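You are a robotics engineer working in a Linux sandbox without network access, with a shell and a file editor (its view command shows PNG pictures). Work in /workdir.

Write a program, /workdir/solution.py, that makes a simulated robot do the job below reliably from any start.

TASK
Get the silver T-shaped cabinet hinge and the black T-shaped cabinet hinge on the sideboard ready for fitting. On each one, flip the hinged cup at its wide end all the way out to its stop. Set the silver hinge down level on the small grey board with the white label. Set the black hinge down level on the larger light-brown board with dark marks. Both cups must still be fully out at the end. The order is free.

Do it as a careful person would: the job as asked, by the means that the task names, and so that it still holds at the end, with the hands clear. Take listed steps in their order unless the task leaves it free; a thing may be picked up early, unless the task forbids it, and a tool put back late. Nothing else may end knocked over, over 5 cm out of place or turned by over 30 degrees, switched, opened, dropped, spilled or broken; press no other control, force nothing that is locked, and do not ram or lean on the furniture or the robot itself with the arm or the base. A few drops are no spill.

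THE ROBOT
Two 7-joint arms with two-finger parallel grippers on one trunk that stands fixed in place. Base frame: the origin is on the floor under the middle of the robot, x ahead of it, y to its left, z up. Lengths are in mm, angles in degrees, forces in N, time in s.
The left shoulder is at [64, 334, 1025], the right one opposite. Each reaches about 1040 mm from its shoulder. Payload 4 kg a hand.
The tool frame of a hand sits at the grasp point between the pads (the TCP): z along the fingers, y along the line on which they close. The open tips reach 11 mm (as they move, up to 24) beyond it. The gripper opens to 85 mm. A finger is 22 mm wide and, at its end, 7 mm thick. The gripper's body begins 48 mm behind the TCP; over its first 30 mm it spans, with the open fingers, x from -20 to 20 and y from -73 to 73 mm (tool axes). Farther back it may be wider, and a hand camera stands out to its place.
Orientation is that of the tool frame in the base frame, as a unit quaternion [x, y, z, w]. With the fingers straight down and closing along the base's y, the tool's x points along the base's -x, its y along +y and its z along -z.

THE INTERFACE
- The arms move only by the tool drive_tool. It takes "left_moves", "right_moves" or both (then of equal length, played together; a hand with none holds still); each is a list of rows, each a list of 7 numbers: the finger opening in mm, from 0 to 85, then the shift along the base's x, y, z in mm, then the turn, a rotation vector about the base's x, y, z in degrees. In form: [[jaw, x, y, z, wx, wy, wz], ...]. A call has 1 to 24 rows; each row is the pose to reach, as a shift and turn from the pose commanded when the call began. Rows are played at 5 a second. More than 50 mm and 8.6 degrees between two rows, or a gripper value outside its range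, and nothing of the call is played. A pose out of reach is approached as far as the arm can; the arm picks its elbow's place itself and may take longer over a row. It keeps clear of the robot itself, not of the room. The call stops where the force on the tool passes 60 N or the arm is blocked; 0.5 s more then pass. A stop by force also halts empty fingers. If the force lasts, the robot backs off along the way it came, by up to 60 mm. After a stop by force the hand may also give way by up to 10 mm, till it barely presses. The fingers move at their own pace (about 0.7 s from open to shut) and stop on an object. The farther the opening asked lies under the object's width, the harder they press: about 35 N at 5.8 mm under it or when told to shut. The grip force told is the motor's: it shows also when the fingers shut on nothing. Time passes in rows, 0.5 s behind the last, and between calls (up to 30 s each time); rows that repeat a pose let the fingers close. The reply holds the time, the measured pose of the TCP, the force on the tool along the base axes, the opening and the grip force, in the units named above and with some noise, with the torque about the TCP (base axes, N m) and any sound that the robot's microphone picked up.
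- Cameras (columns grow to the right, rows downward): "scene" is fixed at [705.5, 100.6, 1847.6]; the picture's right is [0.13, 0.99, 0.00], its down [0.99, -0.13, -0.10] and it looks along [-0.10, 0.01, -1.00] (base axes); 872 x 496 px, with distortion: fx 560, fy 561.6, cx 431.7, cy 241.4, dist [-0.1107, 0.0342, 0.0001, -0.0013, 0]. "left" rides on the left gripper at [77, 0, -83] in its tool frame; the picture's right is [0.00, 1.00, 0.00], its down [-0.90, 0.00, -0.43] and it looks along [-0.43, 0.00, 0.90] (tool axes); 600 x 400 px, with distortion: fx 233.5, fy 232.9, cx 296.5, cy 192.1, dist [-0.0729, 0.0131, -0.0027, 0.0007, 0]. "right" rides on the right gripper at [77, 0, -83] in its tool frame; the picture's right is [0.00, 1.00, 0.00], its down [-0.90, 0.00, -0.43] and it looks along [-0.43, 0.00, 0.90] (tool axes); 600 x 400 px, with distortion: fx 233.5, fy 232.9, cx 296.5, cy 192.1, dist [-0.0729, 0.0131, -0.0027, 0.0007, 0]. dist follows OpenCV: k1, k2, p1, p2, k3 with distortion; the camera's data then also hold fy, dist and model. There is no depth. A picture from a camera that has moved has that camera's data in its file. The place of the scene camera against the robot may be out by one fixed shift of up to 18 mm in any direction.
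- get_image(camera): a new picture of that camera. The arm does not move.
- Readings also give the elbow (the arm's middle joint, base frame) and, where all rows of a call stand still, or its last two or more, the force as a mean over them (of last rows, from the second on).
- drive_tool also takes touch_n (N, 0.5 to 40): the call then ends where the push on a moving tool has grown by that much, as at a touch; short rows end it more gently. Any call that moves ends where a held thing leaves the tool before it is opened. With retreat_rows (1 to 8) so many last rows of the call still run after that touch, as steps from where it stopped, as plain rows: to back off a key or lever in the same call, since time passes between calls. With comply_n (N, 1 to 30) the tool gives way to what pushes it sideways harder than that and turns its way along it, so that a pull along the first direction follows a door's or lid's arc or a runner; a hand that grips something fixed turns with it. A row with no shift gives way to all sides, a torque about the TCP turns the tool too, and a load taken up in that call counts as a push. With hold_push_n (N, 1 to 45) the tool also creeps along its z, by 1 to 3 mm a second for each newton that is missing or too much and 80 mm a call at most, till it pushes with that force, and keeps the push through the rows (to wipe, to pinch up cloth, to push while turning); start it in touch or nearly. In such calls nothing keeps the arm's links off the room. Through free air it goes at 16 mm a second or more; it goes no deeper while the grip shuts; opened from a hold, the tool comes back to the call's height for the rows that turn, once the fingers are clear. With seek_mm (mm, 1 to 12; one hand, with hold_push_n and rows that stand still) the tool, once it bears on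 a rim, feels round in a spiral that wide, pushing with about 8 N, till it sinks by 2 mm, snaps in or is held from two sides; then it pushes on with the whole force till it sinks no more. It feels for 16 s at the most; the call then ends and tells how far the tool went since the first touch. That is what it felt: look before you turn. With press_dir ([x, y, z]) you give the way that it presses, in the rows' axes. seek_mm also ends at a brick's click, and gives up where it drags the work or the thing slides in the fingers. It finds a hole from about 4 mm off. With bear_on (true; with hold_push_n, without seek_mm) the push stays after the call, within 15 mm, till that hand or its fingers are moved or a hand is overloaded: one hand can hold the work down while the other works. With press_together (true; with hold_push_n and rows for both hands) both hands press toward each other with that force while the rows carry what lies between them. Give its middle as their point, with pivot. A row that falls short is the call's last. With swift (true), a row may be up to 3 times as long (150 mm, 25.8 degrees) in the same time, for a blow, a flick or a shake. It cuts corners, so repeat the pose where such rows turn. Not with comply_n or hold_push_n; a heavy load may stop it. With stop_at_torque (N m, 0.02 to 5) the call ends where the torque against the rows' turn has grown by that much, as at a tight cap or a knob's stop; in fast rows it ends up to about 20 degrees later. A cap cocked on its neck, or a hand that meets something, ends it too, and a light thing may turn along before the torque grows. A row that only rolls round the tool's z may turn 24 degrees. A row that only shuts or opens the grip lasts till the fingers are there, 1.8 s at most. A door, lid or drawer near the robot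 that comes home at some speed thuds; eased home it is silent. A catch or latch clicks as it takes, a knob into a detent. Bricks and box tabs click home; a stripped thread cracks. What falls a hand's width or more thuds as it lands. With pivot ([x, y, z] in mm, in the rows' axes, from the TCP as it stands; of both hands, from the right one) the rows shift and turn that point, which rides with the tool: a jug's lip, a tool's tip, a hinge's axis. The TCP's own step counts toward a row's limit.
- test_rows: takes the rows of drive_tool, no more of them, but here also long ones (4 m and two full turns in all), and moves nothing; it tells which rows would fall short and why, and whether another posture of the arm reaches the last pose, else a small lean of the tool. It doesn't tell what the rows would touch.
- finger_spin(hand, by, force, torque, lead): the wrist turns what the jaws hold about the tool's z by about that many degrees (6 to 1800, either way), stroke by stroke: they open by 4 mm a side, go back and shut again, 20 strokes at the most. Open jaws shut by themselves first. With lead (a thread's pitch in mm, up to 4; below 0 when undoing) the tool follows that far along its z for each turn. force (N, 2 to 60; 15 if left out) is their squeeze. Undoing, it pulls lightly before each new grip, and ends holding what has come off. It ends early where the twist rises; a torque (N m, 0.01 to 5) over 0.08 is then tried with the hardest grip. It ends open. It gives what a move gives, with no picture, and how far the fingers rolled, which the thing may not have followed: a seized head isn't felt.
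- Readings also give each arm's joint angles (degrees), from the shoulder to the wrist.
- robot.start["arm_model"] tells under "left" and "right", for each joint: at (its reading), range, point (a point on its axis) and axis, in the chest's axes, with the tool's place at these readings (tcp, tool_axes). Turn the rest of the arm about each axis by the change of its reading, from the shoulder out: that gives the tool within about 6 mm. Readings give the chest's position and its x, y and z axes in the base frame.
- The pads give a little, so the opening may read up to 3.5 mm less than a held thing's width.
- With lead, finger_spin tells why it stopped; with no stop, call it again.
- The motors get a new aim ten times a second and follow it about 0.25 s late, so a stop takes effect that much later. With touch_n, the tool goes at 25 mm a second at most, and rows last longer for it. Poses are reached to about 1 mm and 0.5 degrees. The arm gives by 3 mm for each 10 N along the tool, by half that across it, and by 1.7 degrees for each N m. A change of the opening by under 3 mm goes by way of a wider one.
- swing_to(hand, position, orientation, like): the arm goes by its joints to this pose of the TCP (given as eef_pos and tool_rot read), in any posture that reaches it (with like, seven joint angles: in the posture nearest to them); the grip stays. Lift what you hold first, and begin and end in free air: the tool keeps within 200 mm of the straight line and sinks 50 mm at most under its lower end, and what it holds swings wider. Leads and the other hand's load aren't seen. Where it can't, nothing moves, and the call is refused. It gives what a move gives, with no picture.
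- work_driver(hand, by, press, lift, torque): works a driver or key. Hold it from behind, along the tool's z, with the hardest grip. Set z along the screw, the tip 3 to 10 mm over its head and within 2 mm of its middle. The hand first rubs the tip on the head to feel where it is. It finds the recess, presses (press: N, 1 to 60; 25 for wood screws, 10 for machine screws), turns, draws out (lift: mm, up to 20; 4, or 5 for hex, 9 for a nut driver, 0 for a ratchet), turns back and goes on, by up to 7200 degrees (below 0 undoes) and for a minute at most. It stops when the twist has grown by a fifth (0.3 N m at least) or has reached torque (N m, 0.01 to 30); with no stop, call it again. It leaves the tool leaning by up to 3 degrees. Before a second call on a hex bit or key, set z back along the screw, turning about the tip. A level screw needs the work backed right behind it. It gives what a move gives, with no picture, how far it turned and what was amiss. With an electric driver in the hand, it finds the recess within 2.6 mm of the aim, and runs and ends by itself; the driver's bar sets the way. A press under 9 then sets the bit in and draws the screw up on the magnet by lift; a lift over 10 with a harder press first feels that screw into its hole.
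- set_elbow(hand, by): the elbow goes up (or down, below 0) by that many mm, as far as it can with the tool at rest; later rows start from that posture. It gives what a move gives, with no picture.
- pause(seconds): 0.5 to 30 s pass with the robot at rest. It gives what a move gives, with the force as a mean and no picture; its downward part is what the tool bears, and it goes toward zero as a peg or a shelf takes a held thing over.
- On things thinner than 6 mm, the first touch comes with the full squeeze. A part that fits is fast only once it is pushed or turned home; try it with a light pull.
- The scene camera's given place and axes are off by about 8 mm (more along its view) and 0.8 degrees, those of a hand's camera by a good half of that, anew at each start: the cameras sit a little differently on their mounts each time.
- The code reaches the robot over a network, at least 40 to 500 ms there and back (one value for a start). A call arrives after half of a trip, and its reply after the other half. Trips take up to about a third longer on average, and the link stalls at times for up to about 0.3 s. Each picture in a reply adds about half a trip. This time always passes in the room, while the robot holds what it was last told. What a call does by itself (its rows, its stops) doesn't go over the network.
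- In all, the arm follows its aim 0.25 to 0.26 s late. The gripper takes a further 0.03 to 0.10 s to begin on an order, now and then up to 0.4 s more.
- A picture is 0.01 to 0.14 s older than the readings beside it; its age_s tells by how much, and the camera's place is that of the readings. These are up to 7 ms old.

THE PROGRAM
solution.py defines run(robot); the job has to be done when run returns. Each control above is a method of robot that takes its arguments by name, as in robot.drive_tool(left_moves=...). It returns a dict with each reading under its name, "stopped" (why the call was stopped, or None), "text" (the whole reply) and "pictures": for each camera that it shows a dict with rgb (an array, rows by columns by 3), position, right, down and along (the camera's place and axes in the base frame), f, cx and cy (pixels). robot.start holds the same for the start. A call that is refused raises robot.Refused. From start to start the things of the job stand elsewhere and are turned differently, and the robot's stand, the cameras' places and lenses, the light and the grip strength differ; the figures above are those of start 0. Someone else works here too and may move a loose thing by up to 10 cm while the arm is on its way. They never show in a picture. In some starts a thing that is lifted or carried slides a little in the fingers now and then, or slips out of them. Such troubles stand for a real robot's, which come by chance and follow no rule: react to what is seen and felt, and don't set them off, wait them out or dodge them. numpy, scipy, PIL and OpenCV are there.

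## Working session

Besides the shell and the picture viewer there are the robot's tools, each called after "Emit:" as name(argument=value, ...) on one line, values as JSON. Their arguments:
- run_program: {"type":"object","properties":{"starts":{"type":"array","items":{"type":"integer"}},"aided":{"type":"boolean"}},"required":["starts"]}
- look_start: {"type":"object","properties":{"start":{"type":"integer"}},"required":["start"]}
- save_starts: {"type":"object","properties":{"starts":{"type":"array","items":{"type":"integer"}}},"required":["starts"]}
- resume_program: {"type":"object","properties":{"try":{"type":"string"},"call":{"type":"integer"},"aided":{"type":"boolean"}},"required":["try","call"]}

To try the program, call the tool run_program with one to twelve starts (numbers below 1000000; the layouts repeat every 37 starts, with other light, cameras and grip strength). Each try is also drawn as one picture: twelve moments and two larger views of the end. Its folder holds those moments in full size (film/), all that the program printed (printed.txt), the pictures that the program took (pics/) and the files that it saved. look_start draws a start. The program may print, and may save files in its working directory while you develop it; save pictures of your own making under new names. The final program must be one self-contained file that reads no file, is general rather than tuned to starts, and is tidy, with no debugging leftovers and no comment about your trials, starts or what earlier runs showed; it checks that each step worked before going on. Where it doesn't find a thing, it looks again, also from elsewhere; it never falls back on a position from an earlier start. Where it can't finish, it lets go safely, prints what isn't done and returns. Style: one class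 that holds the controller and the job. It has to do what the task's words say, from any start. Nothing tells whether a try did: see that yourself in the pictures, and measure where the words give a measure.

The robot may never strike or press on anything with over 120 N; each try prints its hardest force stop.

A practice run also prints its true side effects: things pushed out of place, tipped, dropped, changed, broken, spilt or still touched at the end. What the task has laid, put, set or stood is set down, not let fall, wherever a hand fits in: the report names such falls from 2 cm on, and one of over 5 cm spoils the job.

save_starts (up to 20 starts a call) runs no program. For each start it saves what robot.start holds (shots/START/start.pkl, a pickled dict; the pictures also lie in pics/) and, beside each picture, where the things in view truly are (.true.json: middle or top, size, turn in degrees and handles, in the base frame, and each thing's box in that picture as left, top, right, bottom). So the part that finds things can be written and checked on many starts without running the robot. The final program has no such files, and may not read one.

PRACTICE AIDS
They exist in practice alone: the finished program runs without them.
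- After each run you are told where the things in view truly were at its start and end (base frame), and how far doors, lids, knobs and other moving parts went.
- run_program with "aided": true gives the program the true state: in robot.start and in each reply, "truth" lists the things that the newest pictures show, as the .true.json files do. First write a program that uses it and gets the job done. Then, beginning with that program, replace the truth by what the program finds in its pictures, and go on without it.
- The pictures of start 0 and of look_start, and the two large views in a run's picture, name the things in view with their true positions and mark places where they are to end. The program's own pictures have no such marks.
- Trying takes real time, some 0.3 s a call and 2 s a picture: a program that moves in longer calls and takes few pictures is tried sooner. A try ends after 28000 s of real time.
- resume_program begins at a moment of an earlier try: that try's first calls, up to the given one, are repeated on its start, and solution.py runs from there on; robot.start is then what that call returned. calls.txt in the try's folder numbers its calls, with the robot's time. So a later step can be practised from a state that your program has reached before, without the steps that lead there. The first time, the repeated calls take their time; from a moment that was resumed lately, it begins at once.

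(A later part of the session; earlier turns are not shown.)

```bash
cd /workdir && python3 -m dev.t8 $(seq 3 19) | cut -c1-200
```

```text
start 3
   silver hinge detour carry left [812.   232.24 -52.  ] -> [ 564.86  -88.42  920.   -103.98] gap 42 tilt -30 fac 1 cost 26 [ -0.  45.  28.  41. -47.  87.  70.] 1.3s
   silver hinge next flip right [ 564.86  -88.42 -103.98] 10 -1 [-32.  26. -50.  82.  -8.  67.  66.] 0.3s
   silver hinge next carry right [ 564.86  -88.42 -103.98] -> [ 678. -210.  938. -115.] gap 42 tilt 15 fac -1 cost 13 [ -9.  30. -42.  68.   8.  79.  48.] 1.2s
   black hinge next flip left [639.09  38.97 -86.  ] -40 1 [ 10.  40.  -5.  45. -16.  90.  71.] 0.2s
   black hinge next carry right [639.09  38.97 -86.  ] -> [ 912. -155.  940. -142.] gap 42 tilt 52 fac -1 cost 15 [-26.  55. -52.  48. -12.  85.  86.] 1.3s
start 4
   silver hinge detour carry left [480.76 481.   -38.  ] -> [ 567.89  -18.66  920.   -214.82] gap 42 tilt -0 fac -1 cost 6 [   1.   19.   31.   77.  -10.   86. -113.] 5.5s
   silver hinge next flip right [ 567.89  -18.66 -214.82] 0 -1 [ 50.  34.   6.  55.  16.  88. -80.] 0.3s
   silver hinge next carry left [ 567.89  -18.66 -214.82] -> [ 517.  372.  938. -165.] gap 42 tilt 15 fac -1 cost 5 [34. 25.  0. 68. -0. 72.  1.] 1.7s
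   black hinge next flip left [ 495.36  159.56 -105.  ] -20 -1 [ 21.  21.   0.  72.  -0.  87. -96.] 0.3s
   black hinge next carry left [ 495.36  159.56 -105.  ] -> [ 750.  228.  940. -179.] gap 42 tilt 15 fac -1 cost 6 [  38.   26.    4.   67.   12.   92. -109.] 1.9s
start 5
   silver hinge detour carry left [ 492.1   121.48 -118.  ] -> [ 601.43  -75.92  920.   -217.25] gap 42 tilt 15 fac -1 cost 7 [  43.   25.    5.   68.   13.   90. -101.] 1.5s
   silver hinge next flip right [ 601.43  -75.92 -217.25] 10 -1 [ 37.  33. -25.  63.  44.  90. -98.] 0.2s
   silver hinge next carry left [ 601.43  -75.92 -217.25] -> [ 601.  103.  938. -156.] gap 42 tilt 15 fac -1 cost 6 [37. 34.  1. 53. -1. 78.  1.] 1.4s
   black hinge next flip right [ 486.11 -165.98  -58.  ] -20 -1 [ -4.  24. -40.  73.  15.  88.  88.] 0.4s
   black hinge detour carry right [ 486.11 -165.98  -58.  ] -> [ 691.43  -45.92  920.   -155.55] gap 42 tilt 15 fac -1 cost 7 [-16.  31. -43.  66.   6.  93.  99.] 22.3s
   black hinge next carry right [ 691.43  -45.92 -155.55] -> [ 928. -223.  940. -180.] gap 42 tilt 42 fac -1 cost 11 [-10.   9. -39. 106.  15.  26. -13.] 1.4s
start 6
   silver hinge detour carry right [ 623.68  -82.3  -154.  ] -> [ 601.65   -8.47  920.   -149.19] gap 42 tilt 15 fac -1 cost 4 [23. 25. -0. 69. -1. 72.  3.] 3.5s
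   silver hinge next flip left [ 601.65   -8.47 -149.19] 10 -1 [ 59.  37.   9.  53.  24.  86. -84.] 0.3s
   silver hinge next carry right [ 601.65   -8.47 -149.19] -> [ 558. -263.  938. -187.] gap 42 tilt 15 fac -1 cost 5 [31. 27.  0. 65. -0. 73.  0.] 1.5s
   black hinge detour carry right [ 807.24 -357.   -142.  ] -> [ 511.65  -38.47  920.   -147.01] gap 42 tilt 30 fac -1 cost 8 [-21.  39.  -7.  50. -21.  74.  58.] 8.3s
   black hinge next flip left [ 511.65  -38.47 -147.01] -10 1 [ 49.  36.   3.  48.   8.  94. 102.] 0.4s
   black hinge next carry right [ 511.65  -38.47 -147.01] -> [ 836. -123.  940. -162.] gap 42 tilt 30 fac -1 cost 8 [ 32.  -2.  -1. 108.  -0.  44.   1.] 1.6s
start 7
   silver hinge detour carry right [ 585.66  218.7  -138.  ] -> [ 562.4  -186.68  920.   -225.81] gap 42 tilt 30 fac -1 cost 10 [49. 28.  1. 69.  3. 53. -7.] 5.4s
   silver hinge next flip right [ 562.4  -186.68 -225.81] -20 1 [ 16.  30.   0.  59.  -0.  92. 119.] 0.2s
   silver hinge next carry left [ 562.4  -186.68 -225.81] -> [ 487.  186.  938. -265.] gap 42 tilt 30 fac -1 cost 9 [46. 22. -0. 78. -0. 50.  0.] 1.8s
   black hinge NO PLAN [782.13 131.51 920.   -47.     0.     0.    -0.  ]
start 8
   silver hinge detour carry left [589.22 174.49 -25.  ] -> [ 564.06   60.22  920.   -141.91] gap 42 tilt -0 fac 1 cost 4 [17. 34.  1. 50. -0. 95.  9.] 1.6s
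   silver hinge next flip left [ 564.06   60.22 -141.91] -10 1 [ 38.  33.   3.  54.   8.  90. 107.] 0.3s
   silver hinge next carry right [ 564.06   60.22 -141.91] -> [ 794. -147.  938. -195.] gap 42 tilt 30 fac -1 cost 18 [  7.  15. -39.  93.  16.  47. -12.] 1.2s
   black hinge detour carry right [ 649.1   -95.52 -118.  ] -> [ 564.06  -29.78  920.   -215.92] gap 42 tilt 15 fac -1 cost 7 [ -4.  38. -39.  54.  14.  83.  35.] 2.7s
   black hinge next flip right [ 564.06  -29.78 -215.92] 0 -1 [ 50.  33.   6.  57.  16.  87. -81.] 0.4s
   black hinge next carry right [ 564.06  -29.78 -215.92] -> [ 882.   42.  940. -153.] gap 42 tilt 52 fac -1 cost 15 [  84.   41.   16.   60.   39.   96. -108.] 1.6s
start 9
   silver hinge next flip left [483.87 213.95 -85.  ] -30 1 [ 2. 15. -3. 82. -9. 81. 81.] 0.2s
   silver hinge next carry left [483.87 213.95 -85.  ] -> [ 530.  -25.  938. -124.] gap 42 tilt -0 fac 1 cost 1 [15. 17. -0. 77.  0. 85. 70.] 1.8s
   black hinge detour carry right [629.68  -3.02 -93.  ] -> [ 619.8  -156.13  920.   -221.39] gap 42 tilt 30 fac -1 cost 12 [  4.  36.  -8.  55. -25.  82.  79.] 6.5s
   black hinge next flip right [ 619.8  -156.13 -221.39] 0 -1 [ 18.  32. -29.  62.  35.  88. -86.] 0.2s
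   black hinge next carry left [ 619.8  -156.13 -221.39] -> [ 792.  117.  940. -202.] gap 42 tilt 30 fac -1 cost 8 [41. 25. -0. 74. -0. 51.  1.] 1.4s
start 10
   silver hinge next flip left [268.22 581.51  25.  ] -10 1 [-45.  13.   1.  85.   3.  92.  20.] 0.2s
   silver hinge next carry left [268.22 581.51  25.  ] -> [372. 524. 938.  83.] gap 42 tilt -0 fac 1 cost 2 [-51.   2.  -0.  96.   0.  82.  26.] 1.5s
   black hinge detour carry left [580.03 395.92  23.  ] -> [530.11 421.96 920.   190.51] gap 42 tilt -0 fac 1 cost 6 [  9.  31.  33.  59. -17.  94.  -4.] 7.3s
   black hinge next flip left [530.11 421.96 190.51] -10 -1 [-12.  11.  -0.  86.  -0.  72.   1.] 0.3s
   black hinge next carry left [530.11 421.96 190.51] -> [664. 736. 940. 195.] gap 42 tilt 30 fac -1 cost 8 [-12. -11.  -0. 115.  -1.  45.   2.] 1.4s
start 11
   silver hinge detour carry left [473.03 293.84 -99.  ] -> [ 570.25   -7.52  920.   -213.96] gap 42 tilt 15 fac -1 cost 8 [ 45.  17.  32.  83.   6.  84. -96.] 1.4s
   silver hinge next flip right [ 570.25   -7.52 -213.96] 10 -1 [ 61.  34.   9.  58.  25.  87. -89.] 0.3s
   silver hinge next carry left [ 570.25   -7.52 -213.96] -> [ 753.   27.  938. -239.] gap 42 tilt 30 fac -1 cost 8 [50.  7. 20. 98. -6. 45.  6.] 1.1s
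   black hinge next flip left [527.86 143.61 -76.  ] -20 -1 [  40.   28.   33.   64.  -15.   91. -114.] 0.3s
   black hinge next carry left [527.86 143.61 -76.  ] -> [693. 212. 940. -49.] gap 42 tilt -15 fac 1 cost 5 [ 27.  19.  27.  79. -23.  81.  78.] 1.9s
start 12
   silver hinge next flip left [558.11  68.02 -58.  ] -20 1 [ 41.  38.  34.  48. -20.  99.  41.] 0.2s
   silver hinge next carry left [558.11  68.02 -58.  ] -> [717. -83. 938. -38.] gap 42 tilt -30 fac 1 cost 13 [ -0.   9.  -9.  96. -25.  57.  60.] 0.8s
   black hinge detour carry right [464.82  -6.9  -51.  ] -> [ 567.97    7.53  920.   -146.  ] gap 42 tilt 15 fac -1 cost 7 [  6.  37. -42.  57.   9.  94.  88.] 2.8s
   black hinge next flip left [ 567.97    7.53 -146.  ] 10 -1 [ 62.  34.   9.  58.  25.  87. -89.] 0.3s
   black hinge next carry left [ 567.97    7.53 -146.  ] -> [ 888. -112.  940. -212.] gap 42 tilt 52 fac -1 cost 15 [ 96.  46.  44.  59.  22.  90. -96.] 1.4s
start 13
   silver hinge next flip left [521.76  43.   -38.  ] -20 1 [32. 33.  1. 53. -0. 94.  6.] 0.3s
   silver hinge next carry left [521.76  43.   -38.  ] -> [644. 132. 938. -84.] gap 42 tilt -15 fac 1 cost 10 [29. 15. -1. 83. -2. 67.  9.] 1.2s
   black hinge next flip right [ 682.13 -111.05  -95.  ] 10 -1 [ -6.  44.  -8.  42. -25.  92.  84.] 0.2s
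   black hinge next carry right [ 682.13 -111.05  -95.  ] -> [ 845.  -73.  940. -145.] gap 42 tilt 42 fac -1 cost 12 [-29.  51. -49.  46.  -6.  87.  81.] 1.2s
start 14
   silver hinge next flip left [517.12 107.29 -24.  ] -20 1 [26. 27.  0. 62. -0. 90. -2.] 0.2s
   silver hinge next carry left [517.12 107.29 -24.  ] -> [ 528. -110.  938.  -34.] gap 42 tilt -15 fac 1 cost 4 [26. 10. -0. 89.  1. 66. -3.] 1.2s
   black hinge detour carry right [ 709.38 -206.18 -143.  ] -> [ 569.31   86.77  920.   -205.93] gap 42 tilt 30 fac -1 cost 10 [ -9.  20.  -8.  82. -19.  56.  47.] 1.1s
   black hinge next flip right [ 569.31   86.77 -205.93] 10 -1 [ 65.  42.   9.  43.  23.  91. -83.] 0.3s
   black hinge next carry left [ 569.31   86.77 -205.93] -> [ 793.  145.  940. -214.] gap 42 tilt 30 fac -1 cost 8 [ 24.   1.  -1. 105.  -1.  44.   1.] 1.5s
start 15
   silver hinge detour carry right [ 477.26  167.8  -100.  ] -> [ 588.08 -128.77  920.   -221.42] gap 42 tilt 15 fac -1 cost 8 [ 27.  38. -38.  54.  16.  81.  23.] 7.3s
   silver hinge next flip right [ 588.08 -128.77 -221.42] -10 1 [ 30.  31.   3.  57.   8.  88. 111.] 0.2s
   silver hinge next carry left [ 588.08 -128.77 -221.42] -> [ 588.  218.  938. -223.] gap 42 tilt 30 fac -1 cost 8 [40. 19. -0. 82. -0. 48.  1.] 1.4s
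   black hinge next flip right [ 522.64 -182.98  -18.  ] -20 -1 [ -4.  29. -39.  67.  17.  90. 131.] 0.3s
   black hinge next carry right [ 522.64 -182.98  -18.  ] -> [659.  30. 940.  -6.] gap 42 tilt -30 fac 1 cost 8 [  9.   4. -39. 103.  33.  64. -77.] 1.5s
start 16
   silver hinge next flip left [ 535.36   -3.98 -162.  ] 10 -1 [ 83.  25.  36.  78.  15.  71. -73.] 0.3s
   silver hinge next carry right [ 535.36   -3.98 -162.  ] -> [ 566. -258.  938. -133.] gap 42 tilt 15 fac -1 cost 5 [ 40.  20.   2.  76.   5.  70. -21.] 1.2s
   black hinge detour carry right [ 675.55 -368.01  -88.  ] -> [569.24 -85.22 920.   115.73] gap 42 tilt -15 fac 1 cost 41 [  9.  48.   6.  26.  11. 106. -90.] 1.3s
   black hinge next flip right [569.24 -85.22 115.73] -20 1 [26. 37.  1. 46. -0. 97. 90.] 0.3s
   black hinge next carry right [569.24 -85.22 115.73] -> [ 822. -334.  940.  138.] gap 42 tilt 30 fac -1 cost 8 [  52.   47.    9.   35.   22.  108. -104.] 1.4s
start 17
   silver hinge detour carry left [644.73  78.78 -56.  ] -> [ 558.25   -3.56  920.   -121.27] gap 42 tilt -15 fac 1 cost 14 [15. 32. -2. 57. -8. 80. 40.] 1.3s
   silver hinge next flip left [ 558.25   -3.56 -121.27] -20 1 [ 34.  44.   1.  32.  -1. 104.  88.] 0.3s
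   silver hinge next carry right [ 558.25   -3.56 -121.27] -> [ 607. -186.  938.  -93.] gap 42 tilt 15 fac -1 cost 5 [25. 24. -2. 70. -7. 74. 33.] 1.2s
   black hinge detour carry right [ 646.48 -298.24 -101.  ] -> [ 558.25   86.44  920.   -139.65] gap 42 tilt 15 fac -1 cost 5 [-11.  38.  -3.  47. -13.  95.  86.] 5.9s
   black hinge next flip left [ 558.25   86.44 -139.65] -10 1 [ 36.  30.   3.  59.   8.  88. 106.] 0.3s
   black hinge next carry right [ 558.25   86.44 -139.65] -> [ 779. -107.  940. -138.] gap 42 tilt 30 fac -1 cost 8 [39. 13. -0. 92. -1. 46.  1.] 1.6s
start 18
   silver hinge next flip left [554.3  272.68 -64.  ] -20 1 [ 7. 26.  0. 65. -0. 89. 58.] 0.3s
   silver hinge detour carry left [554.3  272.68 -64.  ] -> [ 602.    232.85  920.   -190.42] gap 42 tilt -0 fac -1 cost 4 [   7.   26.    0.   65.   -0.   89. -122.] 3.2s
   silver hinge next carry right [ 602.    232.85 -190.42] -> [ 905.   93.  938. -161.] gap 42 tilt 52 fac -1 cost 19 [ 87.  54.  18.  36.  38.  89. -87.] 1.2s
   black hinge detour carry left [758.13 -53.49 -47.  ] -> [ 602.   -127.15  920.    -68.97] gap 42 tilt -30 fac 1 cost 38 [ 19.  36.  -4.  55. -12.  62.  29.] 1.2s
   black hinge next flip right [ 602.   -127.15  -68.97] -20 -1 [21. 40.  1. 41. -1. 99. 91.] 0.2s
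   black hinge detour carry right [ 602.   -127.15  -68.97] -> [ 692.    -97.15  920.   -159.33] gap 42 tilt 15 fac -1 cost 7 [  7.  42.  -3.  38. -13. 102.  99.] 7.8s
   black hinge next carry right [ 692.    -97.15 -159.33] -> [ 940. -118.  940. -196.] gap 42 tilt 52 fac -1 cost 14 [-15.  -8. -29. 128. -49.  11.  49.] 1.2s
start 19
   silver hinge next flip left [543.92 294.97 -67.  ] -20 1 [ 4. 24.  0. 68. -0. 88. 63.] 0.2s
   silver hinge next carry left [543.92 294.97 -67.  ] -> [530. 127. 938. -70.] gap 42 tilt -0 fac 1 cost 0 [ 4. 24.  0. 68. -0. 88. 63.] 1.6s
   black hinge detour carry right [ 580.14  -86.34 -159.  ] -> [ 559.64  -49.65  920.   -217.31] gap 42 tilt 15 fac -1 cost 6 [26. 19.  0. 77.  1. 69. -5.] 1.6s
   black hinge next flip right [ 559.64  -49.65 -217.31] -10 1 [ 39.  33.   3.  53.   8.  91. 107.] 0.3s
   black hinge next carry right [ 559.64  -49.65 -217.31] -> [ 837.   74.  940. -150.] gap 42 tilt 42 fac -1 cost 13 [  74.   34.   13.   67.   34.   89. -103.] 1.6s
```

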